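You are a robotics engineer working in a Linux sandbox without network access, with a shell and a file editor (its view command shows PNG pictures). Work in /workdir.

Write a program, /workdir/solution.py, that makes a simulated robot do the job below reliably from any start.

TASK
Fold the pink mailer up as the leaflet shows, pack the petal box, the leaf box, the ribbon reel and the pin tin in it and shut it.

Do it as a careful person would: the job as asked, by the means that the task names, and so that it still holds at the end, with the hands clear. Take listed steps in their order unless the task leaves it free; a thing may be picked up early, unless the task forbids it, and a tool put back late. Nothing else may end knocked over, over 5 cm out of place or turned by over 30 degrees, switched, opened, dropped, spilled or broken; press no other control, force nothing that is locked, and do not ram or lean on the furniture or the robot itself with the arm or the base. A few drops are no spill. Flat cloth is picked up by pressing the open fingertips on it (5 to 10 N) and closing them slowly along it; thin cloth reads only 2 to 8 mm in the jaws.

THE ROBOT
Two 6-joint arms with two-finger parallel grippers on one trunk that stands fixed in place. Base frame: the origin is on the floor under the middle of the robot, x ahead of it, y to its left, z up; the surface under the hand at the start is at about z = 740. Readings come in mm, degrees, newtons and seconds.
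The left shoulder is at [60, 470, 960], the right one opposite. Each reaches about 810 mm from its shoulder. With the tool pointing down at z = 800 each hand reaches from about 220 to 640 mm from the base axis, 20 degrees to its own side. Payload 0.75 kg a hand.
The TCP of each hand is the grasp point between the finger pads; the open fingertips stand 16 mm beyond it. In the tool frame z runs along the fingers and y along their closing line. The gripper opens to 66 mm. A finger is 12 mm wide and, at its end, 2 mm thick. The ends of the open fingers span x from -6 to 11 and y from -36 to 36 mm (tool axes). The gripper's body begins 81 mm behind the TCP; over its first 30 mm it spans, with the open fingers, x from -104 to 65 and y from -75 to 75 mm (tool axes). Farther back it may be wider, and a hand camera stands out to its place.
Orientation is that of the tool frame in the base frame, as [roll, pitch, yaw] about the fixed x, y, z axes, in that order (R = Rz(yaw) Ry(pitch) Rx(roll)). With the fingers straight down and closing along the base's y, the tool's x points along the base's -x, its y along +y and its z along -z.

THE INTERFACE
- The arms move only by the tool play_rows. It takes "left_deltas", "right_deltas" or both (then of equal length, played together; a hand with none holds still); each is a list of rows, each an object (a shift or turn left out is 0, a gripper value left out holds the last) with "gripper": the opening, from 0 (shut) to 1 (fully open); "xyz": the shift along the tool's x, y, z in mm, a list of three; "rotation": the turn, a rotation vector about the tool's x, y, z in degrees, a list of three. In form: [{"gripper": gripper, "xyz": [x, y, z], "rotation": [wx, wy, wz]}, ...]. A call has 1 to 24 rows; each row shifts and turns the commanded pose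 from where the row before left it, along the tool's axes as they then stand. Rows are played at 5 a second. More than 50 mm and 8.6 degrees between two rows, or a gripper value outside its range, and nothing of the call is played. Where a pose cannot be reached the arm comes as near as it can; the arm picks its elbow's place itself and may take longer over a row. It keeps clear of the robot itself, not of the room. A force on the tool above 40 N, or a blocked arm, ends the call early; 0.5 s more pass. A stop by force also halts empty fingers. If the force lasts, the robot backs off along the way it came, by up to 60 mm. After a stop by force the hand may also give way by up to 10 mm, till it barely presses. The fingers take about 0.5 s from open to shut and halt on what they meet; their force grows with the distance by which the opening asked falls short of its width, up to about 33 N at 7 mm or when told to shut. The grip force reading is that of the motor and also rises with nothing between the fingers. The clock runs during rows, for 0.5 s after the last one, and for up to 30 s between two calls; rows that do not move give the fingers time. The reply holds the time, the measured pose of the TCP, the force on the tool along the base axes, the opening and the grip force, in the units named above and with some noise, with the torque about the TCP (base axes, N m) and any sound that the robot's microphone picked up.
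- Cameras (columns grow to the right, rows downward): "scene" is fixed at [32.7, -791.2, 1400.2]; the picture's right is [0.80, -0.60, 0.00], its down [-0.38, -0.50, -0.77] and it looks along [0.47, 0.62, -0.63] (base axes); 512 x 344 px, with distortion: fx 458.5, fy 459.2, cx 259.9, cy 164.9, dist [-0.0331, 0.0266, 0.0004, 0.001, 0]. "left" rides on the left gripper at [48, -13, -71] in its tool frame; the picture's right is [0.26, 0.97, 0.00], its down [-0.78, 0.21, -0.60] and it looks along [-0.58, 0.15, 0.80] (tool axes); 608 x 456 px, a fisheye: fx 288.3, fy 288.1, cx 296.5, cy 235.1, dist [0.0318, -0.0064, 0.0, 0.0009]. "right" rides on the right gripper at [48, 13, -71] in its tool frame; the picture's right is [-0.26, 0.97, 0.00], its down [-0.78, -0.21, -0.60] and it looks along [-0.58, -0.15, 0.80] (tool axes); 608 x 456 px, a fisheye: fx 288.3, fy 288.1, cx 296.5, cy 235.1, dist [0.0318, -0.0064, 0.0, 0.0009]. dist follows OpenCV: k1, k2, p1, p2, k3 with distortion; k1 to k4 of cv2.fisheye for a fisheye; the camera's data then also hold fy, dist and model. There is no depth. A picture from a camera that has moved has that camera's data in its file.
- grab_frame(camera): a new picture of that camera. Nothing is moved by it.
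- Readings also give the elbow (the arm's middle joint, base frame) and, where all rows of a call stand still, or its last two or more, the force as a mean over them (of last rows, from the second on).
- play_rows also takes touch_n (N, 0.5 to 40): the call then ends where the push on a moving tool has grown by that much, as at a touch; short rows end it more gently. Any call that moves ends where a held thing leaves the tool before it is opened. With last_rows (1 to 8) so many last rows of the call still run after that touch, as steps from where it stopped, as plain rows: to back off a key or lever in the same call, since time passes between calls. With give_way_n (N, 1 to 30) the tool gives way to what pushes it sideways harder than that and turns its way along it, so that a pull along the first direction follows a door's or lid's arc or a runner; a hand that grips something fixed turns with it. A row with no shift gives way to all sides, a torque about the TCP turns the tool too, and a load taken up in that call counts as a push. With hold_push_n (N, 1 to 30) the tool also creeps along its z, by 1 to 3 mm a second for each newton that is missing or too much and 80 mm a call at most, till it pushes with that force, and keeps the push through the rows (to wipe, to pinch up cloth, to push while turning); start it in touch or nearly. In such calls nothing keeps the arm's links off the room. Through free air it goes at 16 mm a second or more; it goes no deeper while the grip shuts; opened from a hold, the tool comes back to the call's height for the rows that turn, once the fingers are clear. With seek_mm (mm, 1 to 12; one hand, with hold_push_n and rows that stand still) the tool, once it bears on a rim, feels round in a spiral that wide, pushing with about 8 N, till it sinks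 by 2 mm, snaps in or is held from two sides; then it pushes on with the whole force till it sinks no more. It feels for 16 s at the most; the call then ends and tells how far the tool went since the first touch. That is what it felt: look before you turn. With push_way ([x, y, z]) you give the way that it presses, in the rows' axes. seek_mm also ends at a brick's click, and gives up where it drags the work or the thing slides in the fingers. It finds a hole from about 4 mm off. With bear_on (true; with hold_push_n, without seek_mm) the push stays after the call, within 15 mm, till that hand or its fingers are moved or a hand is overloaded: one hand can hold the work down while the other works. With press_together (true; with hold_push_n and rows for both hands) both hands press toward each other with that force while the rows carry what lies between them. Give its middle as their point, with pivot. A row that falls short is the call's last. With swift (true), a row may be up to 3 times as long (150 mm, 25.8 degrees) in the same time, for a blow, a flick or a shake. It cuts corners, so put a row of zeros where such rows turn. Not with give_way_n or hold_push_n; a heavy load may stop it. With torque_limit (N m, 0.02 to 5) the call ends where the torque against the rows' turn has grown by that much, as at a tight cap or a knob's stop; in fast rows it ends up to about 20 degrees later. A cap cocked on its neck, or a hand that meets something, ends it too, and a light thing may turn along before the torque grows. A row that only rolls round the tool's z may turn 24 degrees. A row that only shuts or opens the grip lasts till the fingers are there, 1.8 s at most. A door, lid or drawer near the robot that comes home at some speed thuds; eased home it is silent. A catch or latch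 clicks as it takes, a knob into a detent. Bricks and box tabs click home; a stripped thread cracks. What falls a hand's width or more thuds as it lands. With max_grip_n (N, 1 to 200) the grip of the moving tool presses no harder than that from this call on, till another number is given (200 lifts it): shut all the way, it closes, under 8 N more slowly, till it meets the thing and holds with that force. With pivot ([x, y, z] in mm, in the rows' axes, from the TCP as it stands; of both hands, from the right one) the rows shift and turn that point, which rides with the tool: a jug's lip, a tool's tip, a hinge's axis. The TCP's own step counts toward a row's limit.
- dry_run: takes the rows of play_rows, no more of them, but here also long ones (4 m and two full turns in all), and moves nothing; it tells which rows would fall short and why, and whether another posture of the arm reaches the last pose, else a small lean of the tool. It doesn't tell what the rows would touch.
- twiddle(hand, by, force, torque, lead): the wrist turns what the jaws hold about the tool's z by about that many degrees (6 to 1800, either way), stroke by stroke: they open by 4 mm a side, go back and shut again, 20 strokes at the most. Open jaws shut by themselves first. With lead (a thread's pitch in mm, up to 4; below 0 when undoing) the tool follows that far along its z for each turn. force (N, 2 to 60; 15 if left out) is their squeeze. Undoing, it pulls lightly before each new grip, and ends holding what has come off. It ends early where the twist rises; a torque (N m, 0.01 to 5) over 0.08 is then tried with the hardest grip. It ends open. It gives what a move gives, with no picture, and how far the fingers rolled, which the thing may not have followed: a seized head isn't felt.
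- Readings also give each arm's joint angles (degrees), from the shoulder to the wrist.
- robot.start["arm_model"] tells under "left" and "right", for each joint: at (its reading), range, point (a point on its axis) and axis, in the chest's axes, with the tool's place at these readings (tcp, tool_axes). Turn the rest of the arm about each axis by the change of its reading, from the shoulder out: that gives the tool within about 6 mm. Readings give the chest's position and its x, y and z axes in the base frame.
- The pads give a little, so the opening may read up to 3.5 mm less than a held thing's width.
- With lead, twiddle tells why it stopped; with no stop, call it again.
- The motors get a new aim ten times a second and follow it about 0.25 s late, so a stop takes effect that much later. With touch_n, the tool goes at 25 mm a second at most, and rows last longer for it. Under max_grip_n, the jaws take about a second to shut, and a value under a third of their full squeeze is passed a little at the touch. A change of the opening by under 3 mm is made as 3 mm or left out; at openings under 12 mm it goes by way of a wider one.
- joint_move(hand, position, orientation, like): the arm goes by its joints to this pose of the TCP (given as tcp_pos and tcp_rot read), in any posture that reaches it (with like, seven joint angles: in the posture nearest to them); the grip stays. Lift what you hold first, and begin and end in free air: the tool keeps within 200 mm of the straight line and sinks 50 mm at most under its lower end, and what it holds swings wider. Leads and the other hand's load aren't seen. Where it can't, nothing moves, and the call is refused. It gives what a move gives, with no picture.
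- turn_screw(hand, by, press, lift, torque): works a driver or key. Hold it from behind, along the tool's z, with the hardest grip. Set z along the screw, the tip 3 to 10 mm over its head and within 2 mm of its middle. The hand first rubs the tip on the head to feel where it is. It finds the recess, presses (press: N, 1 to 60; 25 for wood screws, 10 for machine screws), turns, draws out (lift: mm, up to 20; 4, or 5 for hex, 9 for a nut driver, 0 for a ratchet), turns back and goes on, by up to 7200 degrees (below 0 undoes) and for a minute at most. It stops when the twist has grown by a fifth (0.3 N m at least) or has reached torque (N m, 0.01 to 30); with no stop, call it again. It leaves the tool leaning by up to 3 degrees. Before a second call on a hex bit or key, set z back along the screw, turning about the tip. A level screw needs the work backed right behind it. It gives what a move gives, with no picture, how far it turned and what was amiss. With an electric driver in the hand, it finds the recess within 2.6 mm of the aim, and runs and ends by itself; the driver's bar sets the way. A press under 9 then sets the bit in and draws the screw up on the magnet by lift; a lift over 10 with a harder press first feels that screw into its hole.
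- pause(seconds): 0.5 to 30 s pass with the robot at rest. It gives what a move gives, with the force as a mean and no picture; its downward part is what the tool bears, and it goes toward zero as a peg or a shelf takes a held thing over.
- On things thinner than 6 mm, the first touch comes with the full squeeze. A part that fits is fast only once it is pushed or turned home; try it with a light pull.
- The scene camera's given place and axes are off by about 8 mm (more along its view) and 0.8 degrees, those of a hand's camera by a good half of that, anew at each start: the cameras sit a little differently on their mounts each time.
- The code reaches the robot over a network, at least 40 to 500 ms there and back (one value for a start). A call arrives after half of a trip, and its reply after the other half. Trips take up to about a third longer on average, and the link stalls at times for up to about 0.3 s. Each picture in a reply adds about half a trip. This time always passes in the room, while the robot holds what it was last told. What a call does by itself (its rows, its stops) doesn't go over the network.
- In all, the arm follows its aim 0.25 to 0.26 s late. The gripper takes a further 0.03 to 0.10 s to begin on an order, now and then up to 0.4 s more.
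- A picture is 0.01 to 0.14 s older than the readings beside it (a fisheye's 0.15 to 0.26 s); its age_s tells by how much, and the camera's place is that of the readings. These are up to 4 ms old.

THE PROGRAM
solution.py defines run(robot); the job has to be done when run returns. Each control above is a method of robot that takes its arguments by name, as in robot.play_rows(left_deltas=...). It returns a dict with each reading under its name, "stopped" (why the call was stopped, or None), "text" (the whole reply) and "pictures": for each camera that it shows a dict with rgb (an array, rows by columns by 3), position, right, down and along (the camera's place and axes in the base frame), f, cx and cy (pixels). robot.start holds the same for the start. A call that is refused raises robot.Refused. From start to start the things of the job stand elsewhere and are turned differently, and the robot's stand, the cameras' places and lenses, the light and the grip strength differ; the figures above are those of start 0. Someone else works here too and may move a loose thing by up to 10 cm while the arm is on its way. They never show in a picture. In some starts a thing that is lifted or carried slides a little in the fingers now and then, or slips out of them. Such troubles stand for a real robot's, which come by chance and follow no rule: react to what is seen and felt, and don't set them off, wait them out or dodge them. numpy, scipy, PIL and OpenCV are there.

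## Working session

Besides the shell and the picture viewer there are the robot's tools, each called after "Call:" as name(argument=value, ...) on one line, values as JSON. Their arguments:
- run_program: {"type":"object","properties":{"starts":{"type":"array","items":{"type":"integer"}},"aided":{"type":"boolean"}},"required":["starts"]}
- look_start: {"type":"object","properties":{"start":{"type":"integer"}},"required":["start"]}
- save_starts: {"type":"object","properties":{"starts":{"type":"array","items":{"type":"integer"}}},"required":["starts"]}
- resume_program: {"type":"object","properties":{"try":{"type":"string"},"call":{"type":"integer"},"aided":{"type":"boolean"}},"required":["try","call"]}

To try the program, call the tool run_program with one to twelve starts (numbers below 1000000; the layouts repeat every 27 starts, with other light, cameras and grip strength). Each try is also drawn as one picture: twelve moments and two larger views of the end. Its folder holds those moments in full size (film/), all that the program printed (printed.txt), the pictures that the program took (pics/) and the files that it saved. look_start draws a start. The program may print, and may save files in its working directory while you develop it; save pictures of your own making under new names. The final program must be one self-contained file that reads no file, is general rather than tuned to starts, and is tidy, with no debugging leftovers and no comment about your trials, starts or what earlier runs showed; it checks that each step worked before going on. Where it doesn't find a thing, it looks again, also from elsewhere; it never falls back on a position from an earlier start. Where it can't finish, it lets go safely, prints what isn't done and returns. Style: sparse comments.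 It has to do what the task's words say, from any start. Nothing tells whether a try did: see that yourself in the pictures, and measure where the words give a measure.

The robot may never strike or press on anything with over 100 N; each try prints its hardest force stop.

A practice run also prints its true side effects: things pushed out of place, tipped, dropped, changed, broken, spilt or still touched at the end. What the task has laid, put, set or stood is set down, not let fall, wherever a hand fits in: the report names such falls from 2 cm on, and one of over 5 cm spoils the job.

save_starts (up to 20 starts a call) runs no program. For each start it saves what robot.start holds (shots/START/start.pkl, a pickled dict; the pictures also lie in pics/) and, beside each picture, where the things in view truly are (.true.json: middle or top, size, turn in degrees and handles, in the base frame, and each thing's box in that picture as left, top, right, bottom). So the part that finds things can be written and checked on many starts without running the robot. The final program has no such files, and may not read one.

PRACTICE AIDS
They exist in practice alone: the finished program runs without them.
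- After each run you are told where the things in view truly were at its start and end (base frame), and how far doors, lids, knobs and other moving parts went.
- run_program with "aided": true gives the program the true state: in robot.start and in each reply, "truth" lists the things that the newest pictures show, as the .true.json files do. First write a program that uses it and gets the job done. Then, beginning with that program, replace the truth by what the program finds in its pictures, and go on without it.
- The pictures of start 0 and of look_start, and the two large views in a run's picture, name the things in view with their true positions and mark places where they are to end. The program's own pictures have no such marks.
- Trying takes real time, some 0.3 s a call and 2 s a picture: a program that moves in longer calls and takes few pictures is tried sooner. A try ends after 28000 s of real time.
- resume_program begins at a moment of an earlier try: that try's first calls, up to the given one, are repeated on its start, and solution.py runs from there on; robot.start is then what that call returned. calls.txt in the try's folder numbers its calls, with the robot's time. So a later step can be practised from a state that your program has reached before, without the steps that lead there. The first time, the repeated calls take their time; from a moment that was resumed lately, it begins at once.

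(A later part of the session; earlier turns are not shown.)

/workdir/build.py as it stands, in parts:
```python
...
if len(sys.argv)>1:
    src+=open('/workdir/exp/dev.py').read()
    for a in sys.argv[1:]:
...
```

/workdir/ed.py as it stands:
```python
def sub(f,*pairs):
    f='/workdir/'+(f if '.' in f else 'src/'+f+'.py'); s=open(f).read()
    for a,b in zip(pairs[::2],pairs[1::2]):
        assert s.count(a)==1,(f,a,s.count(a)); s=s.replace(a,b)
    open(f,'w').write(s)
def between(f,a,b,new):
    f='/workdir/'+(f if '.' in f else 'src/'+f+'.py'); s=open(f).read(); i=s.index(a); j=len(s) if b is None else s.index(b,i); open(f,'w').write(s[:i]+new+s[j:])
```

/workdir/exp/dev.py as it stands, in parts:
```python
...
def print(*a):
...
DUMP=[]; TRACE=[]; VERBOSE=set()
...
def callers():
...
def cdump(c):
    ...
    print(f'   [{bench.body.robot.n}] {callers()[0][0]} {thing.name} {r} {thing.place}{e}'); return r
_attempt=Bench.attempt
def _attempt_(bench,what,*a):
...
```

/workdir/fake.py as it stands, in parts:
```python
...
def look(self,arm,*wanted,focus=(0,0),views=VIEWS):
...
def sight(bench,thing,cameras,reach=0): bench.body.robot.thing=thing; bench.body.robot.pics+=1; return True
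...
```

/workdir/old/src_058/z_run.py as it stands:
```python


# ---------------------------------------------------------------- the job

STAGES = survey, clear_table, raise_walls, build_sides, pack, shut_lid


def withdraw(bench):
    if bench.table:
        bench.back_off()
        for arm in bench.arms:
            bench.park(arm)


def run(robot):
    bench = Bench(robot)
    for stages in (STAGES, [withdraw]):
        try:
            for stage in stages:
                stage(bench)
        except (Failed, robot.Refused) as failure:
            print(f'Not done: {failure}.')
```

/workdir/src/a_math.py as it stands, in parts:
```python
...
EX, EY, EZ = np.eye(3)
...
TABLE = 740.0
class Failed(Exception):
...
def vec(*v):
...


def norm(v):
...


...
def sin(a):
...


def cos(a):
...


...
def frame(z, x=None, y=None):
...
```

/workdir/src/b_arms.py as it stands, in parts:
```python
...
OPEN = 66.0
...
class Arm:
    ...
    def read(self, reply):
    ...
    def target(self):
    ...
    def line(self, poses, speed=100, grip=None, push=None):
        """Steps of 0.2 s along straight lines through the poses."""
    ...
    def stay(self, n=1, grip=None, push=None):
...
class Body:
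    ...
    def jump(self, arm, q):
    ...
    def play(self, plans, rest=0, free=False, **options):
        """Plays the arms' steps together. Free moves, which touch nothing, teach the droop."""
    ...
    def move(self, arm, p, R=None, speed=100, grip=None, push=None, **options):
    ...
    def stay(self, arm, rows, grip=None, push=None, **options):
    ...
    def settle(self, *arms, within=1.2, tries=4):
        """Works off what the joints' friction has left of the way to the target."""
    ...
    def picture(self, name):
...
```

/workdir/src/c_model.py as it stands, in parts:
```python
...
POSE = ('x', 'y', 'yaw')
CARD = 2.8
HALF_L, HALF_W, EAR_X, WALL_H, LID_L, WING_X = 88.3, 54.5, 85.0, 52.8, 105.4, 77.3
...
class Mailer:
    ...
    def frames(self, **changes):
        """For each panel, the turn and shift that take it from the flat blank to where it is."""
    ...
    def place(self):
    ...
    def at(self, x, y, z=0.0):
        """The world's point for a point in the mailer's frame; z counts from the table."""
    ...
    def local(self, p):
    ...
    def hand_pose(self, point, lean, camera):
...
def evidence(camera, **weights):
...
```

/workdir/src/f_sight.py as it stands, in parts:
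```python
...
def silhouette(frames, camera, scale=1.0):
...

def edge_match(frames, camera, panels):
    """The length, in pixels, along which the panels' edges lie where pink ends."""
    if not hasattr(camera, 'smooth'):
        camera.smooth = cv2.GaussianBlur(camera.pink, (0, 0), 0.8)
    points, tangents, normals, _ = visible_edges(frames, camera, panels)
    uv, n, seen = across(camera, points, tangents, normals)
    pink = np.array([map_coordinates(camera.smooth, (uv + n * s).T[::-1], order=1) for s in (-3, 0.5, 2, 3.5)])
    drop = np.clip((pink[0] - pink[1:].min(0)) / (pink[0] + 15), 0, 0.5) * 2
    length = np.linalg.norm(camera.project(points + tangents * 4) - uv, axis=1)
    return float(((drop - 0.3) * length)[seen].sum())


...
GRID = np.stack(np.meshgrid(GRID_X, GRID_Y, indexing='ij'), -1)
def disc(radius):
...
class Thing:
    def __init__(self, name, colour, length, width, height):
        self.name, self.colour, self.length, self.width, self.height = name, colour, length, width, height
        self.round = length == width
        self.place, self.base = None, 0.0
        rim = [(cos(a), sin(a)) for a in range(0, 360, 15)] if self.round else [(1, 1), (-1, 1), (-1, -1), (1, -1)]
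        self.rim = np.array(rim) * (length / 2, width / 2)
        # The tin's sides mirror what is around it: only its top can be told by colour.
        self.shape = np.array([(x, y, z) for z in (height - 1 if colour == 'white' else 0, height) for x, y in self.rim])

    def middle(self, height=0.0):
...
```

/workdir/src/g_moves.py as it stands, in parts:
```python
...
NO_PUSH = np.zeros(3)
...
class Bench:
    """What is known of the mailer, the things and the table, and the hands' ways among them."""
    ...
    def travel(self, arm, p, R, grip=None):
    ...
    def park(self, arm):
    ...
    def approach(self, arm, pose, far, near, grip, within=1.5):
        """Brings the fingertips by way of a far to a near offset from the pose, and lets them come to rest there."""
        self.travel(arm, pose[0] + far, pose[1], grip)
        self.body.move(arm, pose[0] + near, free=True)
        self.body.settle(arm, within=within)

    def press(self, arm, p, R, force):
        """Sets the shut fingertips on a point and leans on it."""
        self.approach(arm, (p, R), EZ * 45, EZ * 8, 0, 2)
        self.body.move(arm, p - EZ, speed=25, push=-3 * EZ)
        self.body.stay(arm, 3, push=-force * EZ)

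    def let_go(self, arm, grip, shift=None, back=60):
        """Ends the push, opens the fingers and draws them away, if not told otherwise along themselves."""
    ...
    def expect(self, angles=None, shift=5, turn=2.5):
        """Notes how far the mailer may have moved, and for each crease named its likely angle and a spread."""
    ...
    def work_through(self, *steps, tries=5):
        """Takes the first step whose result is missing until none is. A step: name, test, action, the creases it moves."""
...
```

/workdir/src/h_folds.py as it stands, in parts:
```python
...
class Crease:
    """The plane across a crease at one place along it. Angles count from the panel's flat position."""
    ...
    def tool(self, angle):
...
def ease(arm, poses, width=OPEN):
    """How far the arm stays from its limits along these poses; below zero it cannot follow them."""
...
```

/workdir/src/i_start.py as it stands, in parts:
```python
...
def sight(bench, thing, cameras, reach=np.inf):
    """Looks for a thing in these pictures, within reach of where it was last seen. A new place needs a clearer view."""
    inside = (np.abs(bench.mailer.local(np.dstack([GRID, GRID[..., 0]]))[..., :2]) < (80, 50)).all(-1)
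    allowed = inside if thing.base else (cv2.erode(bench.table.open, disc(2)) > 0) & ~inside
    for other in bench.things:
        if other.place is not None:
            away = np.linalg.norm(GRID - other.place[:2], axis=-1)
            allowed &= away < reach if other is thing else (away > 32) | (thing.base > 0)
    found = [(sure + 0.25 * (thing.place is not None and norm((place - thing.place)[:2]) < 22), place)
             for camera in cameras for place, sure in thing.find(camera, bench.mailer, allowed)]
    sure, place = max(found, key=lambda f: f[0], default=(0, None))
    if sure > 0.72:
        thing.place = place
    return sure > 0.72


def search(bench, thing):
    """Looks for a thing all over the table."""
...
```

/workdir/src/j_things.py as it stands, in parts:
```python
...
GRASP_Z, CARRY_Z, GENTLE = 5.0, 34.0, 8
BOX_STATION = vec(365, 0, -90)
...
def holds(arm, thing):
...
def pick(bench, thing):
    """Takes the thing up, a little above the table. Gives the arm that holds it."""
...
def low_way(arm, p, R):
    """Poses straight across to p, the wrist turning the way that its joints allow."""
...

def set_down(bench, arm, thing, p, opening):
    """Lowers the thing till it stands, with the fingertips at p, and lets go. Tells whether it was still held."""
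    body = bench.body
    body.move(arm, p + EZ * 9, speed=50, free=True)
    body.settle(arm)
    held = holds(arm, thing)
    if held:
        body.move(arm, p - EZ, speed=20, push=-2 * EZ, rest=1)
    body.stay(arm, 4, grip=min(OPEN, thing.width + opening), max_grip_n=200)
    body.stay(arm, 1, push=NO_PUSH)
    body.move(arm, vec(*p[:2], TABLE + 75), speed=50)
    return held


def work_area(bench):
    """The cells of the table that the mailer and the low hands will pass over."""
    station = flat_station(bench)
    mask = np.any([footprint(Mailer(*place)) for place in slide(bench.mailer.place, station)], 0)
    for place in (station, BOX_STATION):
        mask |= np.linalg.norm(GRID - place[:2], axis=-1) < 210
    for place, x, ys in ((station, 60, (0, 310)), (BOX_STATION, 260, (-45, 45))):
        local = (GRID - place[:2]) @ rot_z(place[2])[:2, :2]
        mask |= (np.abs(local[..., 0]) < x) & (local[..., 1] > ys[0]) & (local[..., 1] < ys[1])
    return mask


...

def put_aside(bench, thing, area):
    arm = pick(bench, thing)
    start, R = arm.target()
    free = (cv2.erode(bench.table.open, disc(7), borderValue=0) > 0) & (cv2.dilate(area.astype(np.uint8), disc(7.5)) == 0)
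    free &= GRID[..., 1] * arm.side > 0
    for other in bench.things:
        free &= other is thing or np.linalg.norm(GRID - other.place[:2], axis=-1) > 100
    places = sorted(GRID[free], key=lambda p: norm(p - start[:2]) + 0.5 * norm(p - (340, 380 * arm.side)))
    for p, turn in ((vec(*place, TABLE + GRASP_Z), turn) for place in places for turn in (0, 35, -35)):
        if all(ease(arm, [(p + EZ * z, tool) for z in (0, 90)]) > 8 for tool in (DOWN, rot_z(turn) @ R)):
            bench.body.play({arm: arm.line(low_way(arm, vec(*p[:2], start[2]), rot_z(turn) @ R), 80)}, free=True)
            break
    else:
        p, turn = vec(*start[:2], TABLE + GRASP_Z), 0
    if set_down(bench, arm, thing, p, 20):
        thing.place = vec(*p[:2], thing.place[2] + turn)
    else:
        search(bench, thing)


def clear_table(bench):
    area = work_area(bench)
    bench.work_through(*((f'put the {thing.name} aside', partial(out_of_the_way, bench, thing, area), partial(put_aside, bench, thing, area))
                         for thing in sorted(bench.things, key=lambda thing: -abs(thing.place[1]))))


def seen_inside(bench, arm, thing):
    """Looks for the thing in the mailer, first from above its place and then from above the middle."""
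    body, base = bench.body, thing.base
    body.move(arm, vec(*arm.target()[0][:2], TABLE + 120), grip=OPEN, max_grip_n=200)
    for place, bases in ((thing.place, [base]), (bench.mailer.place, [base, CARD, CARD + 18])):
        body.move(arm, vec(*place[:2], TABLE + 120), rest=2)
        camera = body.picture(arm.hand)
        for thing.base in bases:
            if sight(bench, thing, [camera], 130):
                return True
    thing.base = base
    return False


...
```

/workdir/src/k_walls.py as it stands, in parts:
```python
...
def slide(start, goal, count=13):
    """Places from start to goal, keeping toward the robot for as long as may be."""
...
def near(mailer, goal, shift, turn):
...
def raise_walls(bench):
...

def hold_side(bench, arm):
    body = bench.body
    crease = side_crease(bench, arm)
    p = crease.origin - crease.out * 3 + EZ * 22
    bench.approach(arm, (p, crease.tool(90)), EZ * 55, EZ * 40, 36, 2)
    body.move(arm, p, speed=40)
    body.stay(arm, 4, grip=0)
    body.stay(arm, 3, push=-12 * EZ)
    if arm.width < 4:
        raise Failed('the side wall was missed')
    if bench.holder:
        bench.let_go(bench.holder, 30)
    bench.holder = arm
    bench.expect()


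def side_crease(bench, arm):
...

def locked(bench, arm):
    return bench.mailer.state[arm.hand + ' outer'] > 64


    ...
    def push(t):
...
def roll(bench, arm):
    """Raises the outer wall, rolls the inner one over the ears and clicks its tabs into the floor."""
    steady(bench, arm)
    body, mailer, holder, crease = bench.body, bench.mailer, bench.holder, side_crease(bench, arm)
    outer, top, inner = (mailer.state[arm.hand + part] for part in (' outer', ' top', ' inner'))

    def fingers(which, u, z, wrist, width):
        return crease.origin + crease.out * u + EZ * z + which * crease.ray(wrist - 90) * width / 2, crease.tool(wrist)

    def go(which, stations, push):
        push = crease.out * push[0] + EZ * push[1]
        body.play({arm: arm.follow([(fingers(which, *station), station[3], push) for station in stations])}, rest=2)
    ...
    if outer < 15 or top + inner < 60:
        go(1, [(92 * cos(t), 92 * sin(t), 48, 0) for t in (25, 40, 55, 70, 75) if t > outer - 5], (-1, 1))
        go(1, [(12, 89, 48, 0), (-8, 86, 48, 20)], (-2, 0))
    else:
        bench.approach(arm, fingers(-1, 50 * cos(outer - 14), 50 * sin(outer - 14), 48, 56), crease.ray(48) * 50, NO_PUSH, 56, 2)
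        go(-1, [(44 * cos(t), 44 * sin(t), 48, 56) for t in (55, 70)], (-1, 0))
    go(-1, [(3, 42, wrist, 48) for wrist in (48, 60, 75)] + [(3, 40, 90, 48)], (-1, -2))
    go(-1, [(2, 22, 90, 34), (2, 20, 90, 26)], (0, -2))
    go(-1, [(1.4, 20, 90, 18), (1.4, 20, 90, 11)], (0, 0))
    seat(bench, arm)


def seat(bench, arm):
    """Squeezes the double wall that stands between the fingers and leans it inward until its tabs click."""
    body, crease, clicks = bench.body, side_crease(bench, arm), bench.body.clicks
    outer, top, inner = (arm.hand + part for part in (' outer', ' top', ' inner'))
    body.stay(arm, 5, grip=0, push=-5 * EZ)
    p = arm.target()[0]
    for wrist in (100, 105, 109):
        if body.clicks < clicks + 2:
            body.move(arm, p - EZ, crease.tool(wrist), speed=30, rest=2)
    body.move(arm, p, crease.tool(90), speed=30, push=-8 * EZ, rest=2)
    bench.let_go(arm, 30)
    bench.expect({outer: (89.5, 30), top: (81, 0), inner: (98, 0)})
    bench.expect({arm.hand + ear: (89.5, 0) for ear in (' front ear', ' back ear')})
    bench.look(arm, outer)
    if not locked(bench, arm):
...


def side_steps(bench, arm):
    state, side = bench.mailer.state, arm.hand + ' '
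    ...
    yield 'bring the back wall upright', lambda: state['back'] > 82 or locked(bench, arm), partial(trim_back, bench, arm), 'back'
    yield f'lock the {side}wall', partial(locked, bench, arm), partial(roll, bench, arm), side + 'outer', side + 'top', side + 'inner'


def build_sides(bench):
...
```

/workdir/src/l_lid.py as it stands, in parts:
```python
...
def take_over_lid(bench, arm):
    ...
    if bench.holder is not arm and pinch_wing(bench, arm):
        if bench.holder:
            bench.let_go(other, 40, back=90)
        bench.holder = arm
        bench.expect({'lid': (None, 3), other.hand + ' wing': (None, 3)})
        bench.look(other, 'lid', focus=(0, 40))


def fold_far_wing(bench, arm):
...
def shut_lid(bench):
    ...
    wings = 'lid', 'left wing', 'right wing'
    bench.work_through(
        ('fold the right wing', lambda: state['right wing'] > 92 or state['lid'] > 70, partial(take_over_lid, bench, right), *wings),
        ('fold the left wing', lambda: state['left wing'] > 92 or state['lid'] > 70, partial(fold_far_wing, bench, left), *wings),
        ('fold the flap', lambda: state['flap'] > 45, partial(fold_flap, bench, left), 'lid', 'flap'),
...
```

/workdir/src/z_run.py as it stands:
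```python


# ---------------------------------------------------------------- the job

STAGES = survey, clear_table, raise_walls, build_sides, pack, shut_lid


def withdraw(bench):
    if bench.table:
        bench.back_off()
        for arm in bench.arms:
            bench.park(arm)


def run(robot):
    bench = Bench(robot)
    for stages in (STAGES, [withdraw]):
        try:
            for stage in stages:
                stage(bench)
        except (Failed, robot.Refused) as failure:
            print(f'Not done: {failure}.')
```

```bash
cd /workdir && python3 - <<'E'
from ed import *
sub('f_sight','''def edge_match(''','''def mismatch(frames, camera):
    """Bare table well inside the mailer's shape and pink well outside it, as a share of all that is pink."""
    shape, card = silhouette(frames, camera), evidence(camera, card=1)
    wrong = evidence(camera, green=1) * cv2.erode(shape, disc(10)) + card * (1 - cv2.dilate(shape, disc(10)))
    return float(wrong.sum() / (card.sum() + 5000))


def edge_match(''',
"        self.place, self.base = None, 0.0\n","        self.place, self.spot, self.base = None, None, 0.0\n")
sub('g_moves','''        self.body.settle(arm, within=within)

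''','''        self.body.settle(arm, within=within)
        if not self.other(arm).push.any() and self.moved(arm):
            raise Failed('the mailer has been moved')

    def moved(self, arm):
        """Whether the hand sees the mailer out of its place. After two new starts at a step the full looks decide alone."""
        return self.retry < 2 and mismatch(self.mailer.frames(), self.body.picture(arm.hand)) > 0.08

''')
sub('i_start','''        if other.place is not None:
            away = np.linalg.norm(GRID - other.place[:2], axis=-1)
            allowed &= away < reach if other is thing else (away > 32) | (thing.base > 0)
''','''        if other.place is not None:
            away = np.linalg.norm(GRID - other.place[:2], axis=-1)
            allowed &= away < reach if other is thing else (away > 32) | (thing.base + other.base > 0)
''')
between('j_things','def set_down(','def work_area','''def lower(bench, arm, z):
    """Lowers the hand in short moves to that height, or until something bears it. Tells whether it got there."""
    p = arm.target()[0]
    for height in np.linspace(p[2], z, 2 + int(abs(p[2] - z) / 16))[1:]:
        bench.body.move(arm, vec(*p[:2], height), speed=50, free=True)
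        if arm.pose()[0][2] > height + 6:
            return False
    return True


def set_down(bench, arm, thing, z, opening=20):
    """Lowers the thing till it stands, the fingertips to that height at most, and lets go. Tells whether it was still held."""
    body, p = bench.body, arm.target()[0]
    if p[2] < z + 10 or lower(bench, arm, z + 9):
        body.settle(arm)
        if holds(arm, thing):
            body.move(arm, vec(*p[:2], z - 1), speed=20, push=-2 * EZ, rest=1)
    held = holds(arm, thing)
    body.stay(arm, 4, grip=min(OPEN, thing.width + opening), max_grip_n=200)
    body.stay(arm, 1, push=NO_PUSH)
    body.move(arm, vec(*p[:2], TABLE + 75), speed=50)
    return held


def carry(bench, way, thing, *more):
    """Picks the thing up and takes it on its way. If that fails it is set down before the hand backs off."""
    arm = pick(bench, thing)
    try:
        way(bench, arm, thing, *more)
    except Failed:
        if arm.grip < 1 and holds(arm, thing):
            set_down(bench, arm, thing, TABLE + GRASP_Z)
        raise


''')
sub('j_things','''def put_aside(bench, thing, area):
    arm = pick(bench, thing)
''','''def put_aside(bench, arm, thing, area):
''',
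"    if set_down(bench, arm, thing, p, 20):","    if set_down(bench, arm, thing, p[2]):",
'''    bench.work_through(*((f'put the {thing.name} aside', partial(out_of_the_way, bench, thing, area), partial(put_aside, bench, thing, area))
                         for thing in sorted(bench.things, key=lambda thing: -abs(thing.place[1]))))
''','''    bench.work_through(*((f'put the {thing.name} aside', partial(out_of_the_way, bench, thing, area),
                          partial(carry, bench, put_aside, thing, area))
                         for thing in sorted(bench.things, key=lambda thing: -abs(thing.place[1]))))
''')
s=open('src/j_things.py').read(); i=s.index('def seen_inside'); open('src/j_things.py','w').write(s[:i].rstrip('\n')+'\n')
open('src/kk_pack.py','w').write('')
import os; os.remove('src/kk_pack.py'); os.rename('src/l_lid.py','src/m_lid.py')
open('src/l_pack.py','w').write('''

# ---------------------------------------------------------------- packing

def at_station(bench):
    return near(bench.mailer, BOX_STATION, 22, 12)


def slide_back(bench):
    """Slides the mailer by a side wall to where both arms reach into it."""
    body, mailer = bench.body, bench.mailer
    arm = bench.left if mailer.state['y'] > 0 else bench.right
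    bench.park(bench.other(arm))
    hold_side(bench, arm, 32)
    body.stay(arm, 2, push=NO_PUSH)
    body.play({arm: arm.line([side_pinch(Mailer(*place), arm, 34) for place in slide(mailer.place, BOX_STATION, 5)], 40)})
    mailer.state.update(zip(POSE, BOX_STATION))
    body.settle(arm)
    bench.let_go(arm, 30)
    bench.expect(shift=12, turn=6)
    bench.look(arm)


def seen_inside(bench, arm, thing):
    """Looks for the thing in the mailer, first from above its spot and then from above the middle."""
    mailer, base = bench.mailer, thing.base
    thing.place = vec(*mailer.at(*thing.spot)[:2], mailer.state['yaw'] + 90)
    for spot, bases in ((thing.spot, [base]), ((0, 0), [base, CARD, CARD + 18])):
        bench.travel(arm, *mailer.hand_pose((*spot, 120), (0, 0), (0, 1)), OPEN)
        camera = bench.body.picture(arm.hand)
        for thing.base in bases:
            if sight(bench, thing, [camera], 130):
                thing.spot = mailer.local(thing.middle())[:2]
                return True
    thing.base = base
    return False


def put_in(bench, arm, thing, below, beside):
    """Stands a box on the mailer's floor or a round thing on a box."""
    body, mailer, s, (start, turn) = bench.body, bench.mailer, -arm.side, arm.target()
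    if below:
        (x, y), base = np.clip(below.spot, (-35, -8), (35, 14)), below.base + below.height
    else:
        side = -np.sign(beside.spot[0]) if beside else s
        x, y, base = side * (47 - 0.375 * thing.width), 3, CARD
    R, over = frame(-EZ, x=mailer.R[:, 1]), CARD + WALL_H + 7 + GRASP_Z
    body.play({arm: arm.line(low_way(arm, mailer.at(s * 215, y, CARRY_Z), R), 90)}, free=True)
    if holds(arm, thing):
        body.play({arm: arm.line([(mailer.at(s * 175, y, CARRY_Z), R), (mailer.at(s * 145, y, over), R)], 70)}, free=True)
    if not holds(arm, thing):
        bench.let_go(arm, OPEN, EZ * 60)
        return search(bench, thing)
    body.move(arm, mailer.at(x, y, over), speed=70, free=True)
    body.settle(arm, within=2)
    if holds(arm, thing) and (bench.moved(arm) or not lower(bench, arm, TABLE + base + GRASP_Z + 9)):
        body.move(arm, mailer.at(x, y, over), speed=50)
        body.play({arm: arm.line(low_way(arm, vec(*start[:2], TABLE + over), turn), 90)}, free=True)
        raise Failed('the way into the mailer is not clear')
    stands = holds(arm, thing) and set_down(bench, arm, thing, TABLE + base + GRASP_Z, 7)
    thing.spot, thing.base, before = vec(x, y), base, mailer.place
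    body.move(arm, mailer.at(x, y, 120), grip=OPEN, max_grip_n=200)
    bench.expect(shift=3, turn=2)
    bench.look(arm)
    if not seen_inside(bench, arm, thing) and not (stands and near(mailer, before, 10, 6)):
        thing.base = 0.0
        search(bench, thing)


def pack(bench):
    petals, leaves, reel, tin = bench.things
    bench.work_through(
        ('slide the mailer back', partial(at_station, bench), partial(slide_back, bench)),
        *((f'pack the {thing.name}', lambda thing=thing: thing.base > 0, partial(carry, bench, put_in, thing, below, beside))
          for thing, below, beside in ((petals, None, None), (leaves, None, petals), (reel, petals, None), (tin, leaves, None))))
''')
between('k_walls','def hold_side(','def locked(','''def side_crease(mailer, arm):
    crease = Crease(mailer, arm.hand + ' outer', 0)
    crease.camera = -mailer.R[:, 1]
    return crease


def side_pinch(mailer, arm, z):
    crease = side_crease(mailer, arm)
    return crease.origin - crease.out * 3 + EZ * z, crease.tool(90)


def bestride_side(bench, arm, z):
    pose = side_pinch(bench.mailer, arm, z)
    bench.approach(arm, pose, EZ * (77 - z), EZ * (62 - z), 36, 2)
    bench.body.move(arm, *pose, speed=40)


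def hold_side(bench, arm, z=22):
    bestride_side(bench, arm, z)
    bench.body.stay(arm, 4, grip=0)
    bench.body.stay(arm, 3, push=-12 * EZ)
    if arm.width < 4:
        raise Failed('the side wall was missed')
    if bench.holder:
        bench.let_go(bench.holder, 30)
    bench.holder = arm
    bench.expect()


''')
between('k_walls','def seat(','def side_steps','''def seat(bench, arm, home):
    """Squeezes the double wall that stands between the fingers and leans it inward until its tabs are home."""
    body, crease, other = bench.body, side_crease(bench.mailer, arm), bench.other(arm)
    outer, top, inner = (arm.hand + part for part in (' outer', ' top', ' inner'))
    body.stay(arm, 5, grip=0, push=-5 * EZ)
    if bench.holder and locked(bench, other):
        bench.let_go(other, 30)
        bench.park(other)
    p = arm.target()[0]
    for wrist in (100, 105, 109):
        if not home():
            body.move(arm, p - EZ, crease.tool(wrist), speed=30, push=-7 * EZ, rest=2)
    body.move(arm, p, crease.tool(90), speed=30, push=-8 * EZ, rest=2)
    bench.let_go(arm, 30)
    bench.expect({outer: (89.5, 30), top: (81, 0), inner: (98, 0)})
    bench.expect({arm.hand + ear: (89.5, 0) for ear in (' front ear', ' back ear')})
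    bench.look(arm, outer)
    if not locked(bench, arm):
        bench.expect({top: (52, 12), inner: (56, 15), outer: (None, 8)})
        bench.expect({arm.hand + ear: (98, 8) for ear in (' front ear', ' back ear')})
        bench.look(arm, outer)
        return
    bench.expect({outer: (89.5, 0)})
    for y in (0, -28, 28):
        if y == 0 or not home():
            bench.press(arm, *bench.mailer.hand_pose((-82 * arm.side, y, 56), (-10 * arm.side, 0), (arm.side, 0)), 17)
            bench.let_go(arm, 0, EZ * 40)


def lock(bench, arm):
    """Rolls the side wall and seats it until both its tabs have been heard to click."""
    clicks = bench.body.clicks

    def home():
        return bench.body.clicks >= clicks + 2

    roll(bench, arm)
    for again in range(4):
        if again:
            bestride_side(bench, arm, 20)
        seat(bench, arm, home)
        if home() or not locked(bench, arm):
            return
    print(f'The {arm.hand} wall stands, but its tabs were not heard to click.')


''')
sub('k_walls','''    go(-1, [(1.4, 20, 90, 18), (1.4, 20, 90, 11)], (0, 0))
    seat(bench, arm)
''','''    go(-1, [(1.4, 20, 90, 18), (1.4, 20, 90, 11)], (0, 0))
''',
'"""Raises the outer wall, rolls the inner one over the ears and clicks its tabs into the floor."""','"""Raises the outer wall and rolls the inner one over the ears."""',
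"bench.holder, side_crease(bench, arm)","bench.holder, side_crease(bench.mailer, arm)",
"partial(roll, bench, arm)","partial(lock, bench, arm)",
'''    if bench.holder:
        arm = bench.holder
        bench.park(bench.other(arm))
        bench.let_go(arm, 30)
        bench.expect({'front': (89.5, 0), 'back': (88.5, 1.5), 'lid': (None, 4)}, 8, 4)
        bench.look(arm, 'lid')
''','''    if bench.holder:
        bench.let_go(bench.holder, 30)
    bench.park(first)
    bench.expect({'front': (89.5, 0), 'back': (88.5, 1.5), 'lid': (None, 4)}, 8, 4)
    bench.look(bench.other(first), 'lid')
''')
sub('m_lid',"""    bench.work_through(
        ('fold the right wing',""","""    bench.work_through(
        ('slide the mailer back', lambda: at_station(bench) or state['lid'] > -20, partial(slide_back, bench)),
        ('fold the right wing',""")
sub('exp/dev.py',"_attempt=Bench.attempt","""_mismatch=mismatch
def mismatch(frames,camera):
    r=_mismatch(frames,camera); bench=BENCH[0]; who=[c[0] for c in callers() if c[0] not in ('moved','approach','press')][0]
    DUMP.append(dict(kind='check',n=camera.n,cams=[cdump(camera)],who=who,result=r,mailer=dict(bench.mailer.state),truth=dict(bench.body.robot.truth)))
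    if r>0.03: print(f'   [{camera.n}] check {who} {r:.3f}')
    return r
_attempt=Bench.attempt""")
E
cat fake.py; cat util.py | head -60
```

```text
from util import *
exec(open('/workdir/src/z_run.py').read())
import inspect, traceback
class Refused(Exception): pass
class Fake:
    Refused=Refused
    def __init__(s,start):
        s.start=pickle.load(open(f'/workdir/shots/{start}/start.pkl','rb')); s.t=0; s.n=0; s.pics=0; s.worst={}
        s.cmd={h:read_pose(s.start,h) for h in HANDS}; s.q={h:np.delete(np.array(s.start[h+'_joint angles']),2) for h in HANDS}; s.w={h:66.0 for h in HANDS}; s.bench=None
    def reply(s,**k):
        r={'stopped':None,'time_s':s.t,**k}; s.n+=1
        for h in HANDS:
            p,R=s.cmd[h]; r[h+'_tcp_pos']=p; r[h+'_tcp_rot']=Rotation.from_matrix(R).as_euler('xyz',degrees=True); r[h+'_joint angles']=np.insert(s.q[h],2,0); r[h+'_grip_width']=s.w[h]; r[h+'_ft_force']=[0,0,0]
        return r
    def names(s):
        f=sys._getframe(2); out=[]
        while f: out.append(f.f_code.co_name); f=f.f_back
        return out
    def note(s,k,v,names):
        if v<s.worst.get(k,(1e9,))[0]: s.worst[k]=(round(float(v)),'<'.join(n for n in names if n not in ('play','move','stay','until','<lambda>','<module>','play_rows','main','swing','travel','_run','worker','mapstar','run','_bootstrap','_launch','_repopulate_pool','_repopulate_pool_static','Pool','Process','__init__','_Popen','start'))[:45])
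    def play_rows(s,**k):
        names=s.names(); n=max(len(k.get(h+'_deltas',[])) for h in HANDS); assert 0<n<=24; s.t+=0.2*n+0.8; extra={}
        for i in range(n):
            for h in HANDS:
                if h+'_deltas' not in k: continue
                r=k[h+'_deltas'][i]; p,R=s.cmd[h]; assert norm(r['xyz'])<=50 and norm(r['rotation'])<=8.6
                s.cmd[h]=p+R@r['xyz'],R@rot(r['rotation']); q=inverse(h,*s.cmd[h],s.q[h])
                if q is None: s.note('unreach',-1,names)
                else: s.note('jump',-np.abs(q-s.q[h]).max(),names); s.q[h]=q; s.note('limit',min((q-LOW).min(),(HIGH-q).min()),names)
                if 'gripper' in r:
                    w=r['gripper']*66; arm=s.bench.arms[HANDS.index(h)]
                    if 'pick' in names and w<1: w=s.thing.width
                    elif w<1 and 'press' not in names and 'approach' not in names: w=8.3 if 'hold_side' in names or 'roll' in names else 6 if 'pinch_wing' in names else 2
                    elif 'pry' in names and 30<w<48: w=w+11
                    s.w[h]=w
        if s.bench.table:
            for a in s.bench.arms:
                if a.hand+'_deltas' in k:
                    P=a.target(); o=s.bench.other(a); pts=hand_points(P,s.w[a.hand])
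                    s.note('hands',min(gaps(P,s.w[a.hand],hand_points(o.target(),s.w[o.hand]))),names); s.note('casing z',pts[:len(CASING_POINTS),2].min()-TABLE,names)
                    s.note('plate',plate_gap(a,a.aim,s.w[a.hand]),names); s.note('leaflet',s.bench.table.room_behind(pts),names)
        return s.reply(heard='click, click') if 'seat' in names and 'move' in names and 'let_go' not in names else s.reply()
    def joint_move(s,hand,position,orientation,like):
        s.cmd[hand]=vec(*position),rpy(orientation); s.q[hand]=np.delete(np.array(like),2); s.t+=3; return s.reply()
    def pause(s,seconds): s.t+=seconds; return s.reply()
def look(self,arm,*wanted,focus=(0,0),views=VIEWS):
    if 'seat' in self.body.robot.names(): self.mailer.state[arm.hand+' outer']=89
    v=list(self.views(arm,self.mailer.at(*focus),views)); r=self.body.robot; r.note('views',len(v),r.names()); r.pics+=1
    if not v: raise Failed('no view')
    self.swing(arm,v[0],OPEN); return []
Bench.look=look
def sight(bench,thing,cameras,reach=0): bench.body.robot.thing=thing; bench.body.robot.pics+=1; return True
import util; util.sight=sight
Body.picture=lambda s,n:None
Droop.learn=lambda *a:None
Arm.sag=lambda s,q:np.zeros(6)
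Body.settle=lambda *a,**k:None
Body.insist=lambda *a,**k:None
_cf=Arm.command_for
def cf(s,q,push):
    _cf(s,q,push); return forward(s.hand,q)
Arm.command_for=cf
def main(start):
    t0=time.time(); r=Fake(start); bench=r.bench=Bench(r); T=truth(start); m=T['pink mailer']; bench.mailer=Mailer(*m['centre'][:2],m['yaw'])
    tb=bench.table=Table.__new__(Table); tb.edge=float(np.clip(m['centre'][0]-118,130,250)); tb.ends=np.where(np.abs(GRID_Y)<190,tb.edge+400,tb.edge+500)
    tb.open=((GRID[...,0]>tb.edge)&(GRID[...,0]<tb.ends[None])&(GRID[...,1]>-520)&(GRID[...,1]<560)).astype(np.uint8)
    for t in bench.things: t.place=vec(*T[t.name]['centre'][:2],T[t.name]['yaw'])
    for a in bench.arms: bench.body.jump(a,bench.home(a))
    before=[t.place.copy() for t in bench.things]; out=''
    try:
        clear_table(bench); out+=' aside '+' '.join('%s>%s'%(b[:2].astype(int),t.place[:2].astype(int)) for b,t in zip(before,bench.things) if norm(b-t.place)>1)
        raise_walls(bench); build_sides(bench); pack(bench); shut_lid(bench)
    except Exception as e: out+=' FAIL '+repr(e)+' '+' '.join(f.name for f in traceback.extract_tb(e.__traceback__))
    return f'{start} t={r.t:.0f} calls={r.n} pics={r.pics} cpu={time.time()-t0:.0f}{out}\n     '+' | '.join(f'{k} {v[0]} {v[1][:28]}' for k,v in r.worst.items() if v[0]<dict(jump=-14,limit=7,hands=0,plate=8,leaflet=25,views=3,unreach=0).get(k,14))
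if __name__=='__main__':
    from multiprocessing import Pool
    with Pool(2) as p:
        for line in p.imap(main,[int(a) for a in sys.argv[1:]]): print(line,flush=True)
import glob, json, pickle, sys, time
for f in sorted(glob.glob('/workdir/src/[a-y]_*.py')): exec(compile(open(f).read(),f,'exec'))
from mont import mont
np.set_printoptions(precision=1, suppress=True, linewidth=200)
def load(path):
    d=json.load(open(path+'.json')); d['rgb']=cv2.imread(path+'.png')[...,::-1].copy(); return d
def rpy(r): return Rotation.from_euler('xyz', r, degrees=True).as_matrix()
def truth(s):
    th={}
    for c in ['scene','left','right']:
        for t in json.load(open(f'/workdir/shots/{s}/pics/000_{c}.true.json'))['things']: th[t['name']]=t
    return th
```

```bash
cd /workdir && ls src && grep -n "def lock\|def seat\|def bestride_side\|def lower\|def carry\|def moved\|def mismatch\|def slide_back" src/*.py && grep -n "mismatch" exp/dev.py | head -3; cat src/l_pack.py | head -30
```

```text
a_math.py
b_arms.py
c_model.py
d_calib.py
e_space.py
f_sight.py
g_moves.py
h_folds.py
i_start.py
j_things.py
k_walls.py
l_pack.py
m_lid.py
z_run.py
src/f_sight.py:90:def mismatch(frames, camera):
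src/g_moves.py:93:    def moved(self, arm):
src/j_things.py:93:def lower(bench, arm, z):
src/j_things.py:117:def carry(bench, way, thing, *more):
src/k_walls.py:240:def bestride_side(bench, arm, z):
src/k_walls.py:258:def locked(bench, arm):
src/k_walls.py:341:def seat(bench, arm, home):
src/k_walls.py:370:def lock(bench, arm):
src/l_pack.py:9:def slide_back(bench):
80:_mismatch=mismatch
81:def mismatch(frames,camera):
82:    r=_mismatch(frames,camera); bench=BENCH[0]; who=[c[0] for c in callers() if c[0] not in ('moved','approach','press')][0]


# ---------------------------------------------------------------- packing

def at_station(bench):
    return near(bench.mailer, BOX_STATION, 22, 12)


def slide_back(bench):
    """Slides the mailer by a side wall to where both arms reach into it."""
    body, mailer = bench.body, bench.mailer
    arm = bench.left if mailer.state['y'] > 0 else bench.right
    bench.park(bench.other(arm))
    hold_side(bench, arm, 32)
    body.stay(arm, 2, push=NO_PUSH)
    body.play({arm: arm.line([side_pinch(Mailer(*place), arm, 34) for place in slide(mailer.place, BOX_STATION, 5)], 40)})
    mailer.state.update(zip(POSE, BOX_STATION))
    body.settle(arm)
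    bench.let_go(arm, 30)
    bench.expect(shift=12, turn=6)
    bench.look(arm)


def seen_inside(bench, arm, thing):
    """Looks for the thing in the mailer, first from above its spot and then from above the middle."""
    mailer, base = bench.mailer, thing.base
    thing.place = vec(*mailer.at(*thing.spot)[:2], mailer.state['yaw'] + 90)
    for spot, bases in ((thing.spot, [base]), ((0, 0), [base, CARD, CARD + 18])):
        bench.travel(arm, *mailer.hand_pose((*spot, 120), (0, 0), (0, 1)), OPEN)
        camera = bench.body.picture(arm.hand)
```

```bash
cd /workdir && python3 - <<'E'
from ed import *
sub('l_pack','''    thing.spot, thing.base, before = vec(x, y), base, mailer.place
''','''    thing.spot, thing.base = vec(x, y), base
''','''    if not seen_inside(bench, arm, thing) and not (stands and near(mailer, before, 10, 6)):
''','''    if not at_station(bench):
        slide_back(bench)
        bench.park(bench.other(arm))
    if not seen_inside(bench, arm, thing) and not stands:
''')
sub('fake.py',"Body.picture=lambda s,n:None\n","Body.picture=lambda s,n:None\nBench.moved=lambda s,a:False\n","'roll' in names else","'lock' in names else",
"raise_walls(bench); build_sides(bench); pack(bench); shut_lid(bench)","""raise_walls(bench); build_sides(bench)
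        import os
        if os.environ.get('MOVE'):
            for a in range(0,360,30):
                for yaw in (-20,20):
                    bench.mailer.state.update(x=365+100*cos(a),y=100*sin(a),yaw=-90+yaw); r.worst={}
                    try:
                        for arm in bench.arms: bench.park(arm)
                        for arm in bench.arms: bench.look(arm); bench.park(arm)
                        slide_back(bench); print(a,yaw,{k:v[0] for k,v in r.worst.items()})
                    except Failed as e:
                        print(a,yaw,e); bench.holder=None
                        for arm in bench.arms: bench.body.jump(arm,bench.home(arm))
        pack(bench); shut_lid(bench)""")
E
python3 build.py dev && OMP_NUM_THREADS=1 python3 fake.py 0 9 | tail -8; MOVE=1 OMP_NUM_THREADS=1 python3 fake.py 0
```

```text
0 t=1022 calls=405 pics=41 cpu=4 aside [590  69]>[410 330] [506 258]>[510 300]
     hands -1 fold_ear<attempt<work_throug
9 t=1017 calls=405 pics=41 cpu=4 aside [ 593 -108]>[ 560 -270] [ 274 -136]>[ 320 -330]
     hands -1 fold_ear<attempt<work_throug | leaflet 22 pick<carry<attempt<work_thro
0 t=1976 calls=837 pics=113 cpu=7 aside [590  69]>[410 330] [506 258]>[510 300]
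     
0 -20 {'jump': -6, 'limit': 20, 'hands': 50, 'casing z': 127, 'plate': 91, 'leaflet': 163, 'views': 7}
0 20 {'jump': -8, 'limit': 8, 'hands': 50, 'casing z': 127, 'plate': 91, 'leaflet': 105, 'views': 7}
30 -20 {'jump': -7, 'limit': 20, 'hands': 50, 'casing z': 127, 'plate': 91, 'leaflet': 118, 'views': 7}
30 20 {'jump': -6, 'limit': 29, 'hands': 50, 'casing z': 127, 'plate': 91, 'leaflet': 177, 'views': 7}
60 -20 {'jump': -6, 'limit': 30, 'hands': 50, 'casing z': 127, 'plate': 91, 'leaflet': 155, 'views': 7}
60 20 {'jump': -6, 'limit': 30, 'hands': 50, 'casing z': 127, 'plate': 91, 'leaflet': 236, 'views': 7}
90 -20 {'jump': -6, 'limit': 30, 'hands': 50, 'casing z': 127, 'plate': 91, 'leaflet': 205, 'views': 7}
90 20 {'jump': -6, 'limit': 30, 'hands': 50, 'casing z': 127, 'plate': 81, 'leaflet': 236, 'views': 7}
120 -20 {'jump': -6, 'limit': 30, 'hands': 50, 'casing z': 127, 'plate': 73, 'leaflet': 236, 'views': 7}
120 20 {'jump': -7, 'limit': 30, 'hands': 50, 'casing z': 127, 'plate': 31, 'leaflet': 236, 'views': 7}
150 -20 {'jump': -6, 'limit': 30, 'hands': 50, 'casing z': 127, 'plate': 44, 'leaflet': 236, 'views': 6}
150 20 {'jump': -7, 'limit': 30, 'hands': 50, 'casing z': 127, 'plate': -5, 'leaflet': 236, 'views': 6}
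180 -20 {'jump': -6, 'limit': 30, 'hands': 50, 'casing z': 127, 'plate': 30, 'leaflet': 236, 'views': 6}
180 20 {'jump': -6, 'limit': 30, 'hands': 50, 'casing z': 127, 'plate': -8, 'leaflet': 236, 'views': 6}
210 -20 {'jump': -7, 'limit': 30, 'hands': 50, 'casing z': 127, 'plate': -5, 'leaflet': 236, 'views': 6}
210 20 {'jump': -6, 'limit': 30, 'hands': 50, 'casing z': 127, 'plate': 44, 'leaflet': 236, 'views': 6}
240 -20 {'jump': -7, 'limit': 30, 'hands': 50, 'casing z': 127, 'plate': 31, 'leaflet': 236, 'views': 7}
240 20 {'jump': -6, 'limit': 30, 'hands': 50, 'casing z': 127, 'plate': 73, 'leaflet': 236, 'views': 7}
270 -20 {'jump': -6, 'limit': 30, 'hands': 50, 'casing z': 127, 'plate': 81, 'leaflet': 236, 'views': 7}
270 20 {'jump': -6, 'limit': 30, 'hands': 50, 'casing z': 127, 'plate': 91, 'leaflet': 205, 'views': 7}
300 -20 {'jump': -6, 'limit': 30, 'hands': 50, 'casing z': 127, 'plate': 91, 'leaflet': 236, 'views': 7}
300 20 {'jump': -6, 'limit': 30, 'hands': 50, 'casing z': 127, 'plate': 91, 'leaflet': 155, 'views': 7}
330 -20 {'jump': -6, 'limit': 29, 'hands': 50, 'casing z': 127, 'plate': 91, 'leaflet': 177, 'views': 7}
330 20 {'jump': -7, 'limit': 20, 'hands': 50, 'casing z': 127, 'plate': 91, 'leaflet': 118, 'views': 7}
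```

```bash
cd /workdir && python3 - <<'E'
from ed import *
sub('l_pack',"    arm = bench.left if mailer.state['y'] > 0 else bench.right\n","    arm = max(bench.arms, key=lambda arm: ease(arm, [side_pinch(mailer, arm, 32)]))\n")
E
python3 build.py dev && MOVE=1 OMP_NUM_THREADS=1 python3 fake.py 0 | awk '{print $1,$2,$3,$4,$5,$6,$11,$12,$13}' | sort -k9 -n | head -8
```

```text
        
0 t=1972 calls=837 pics=113 cpu=7 aside 258]>[510 300] 
180 -20 {'jump': -6, 'limit': 30, 127, 'plate': 30,
180 20 {'jump': -6, 'limit': 30, 127, 'plate': 30,
120 20 {'jump': -7, 'limit': 30, 127, 'plate': 31,
240 -20 {'jump': -7, 'limit': 30, 127, 'plate': 31,
150 -20 {'jump': -6, 'limit': 30, 127, 'plate': 44,
150 20 {'jump': -6, 'limit': 27, 127, 'plate': 44,
```

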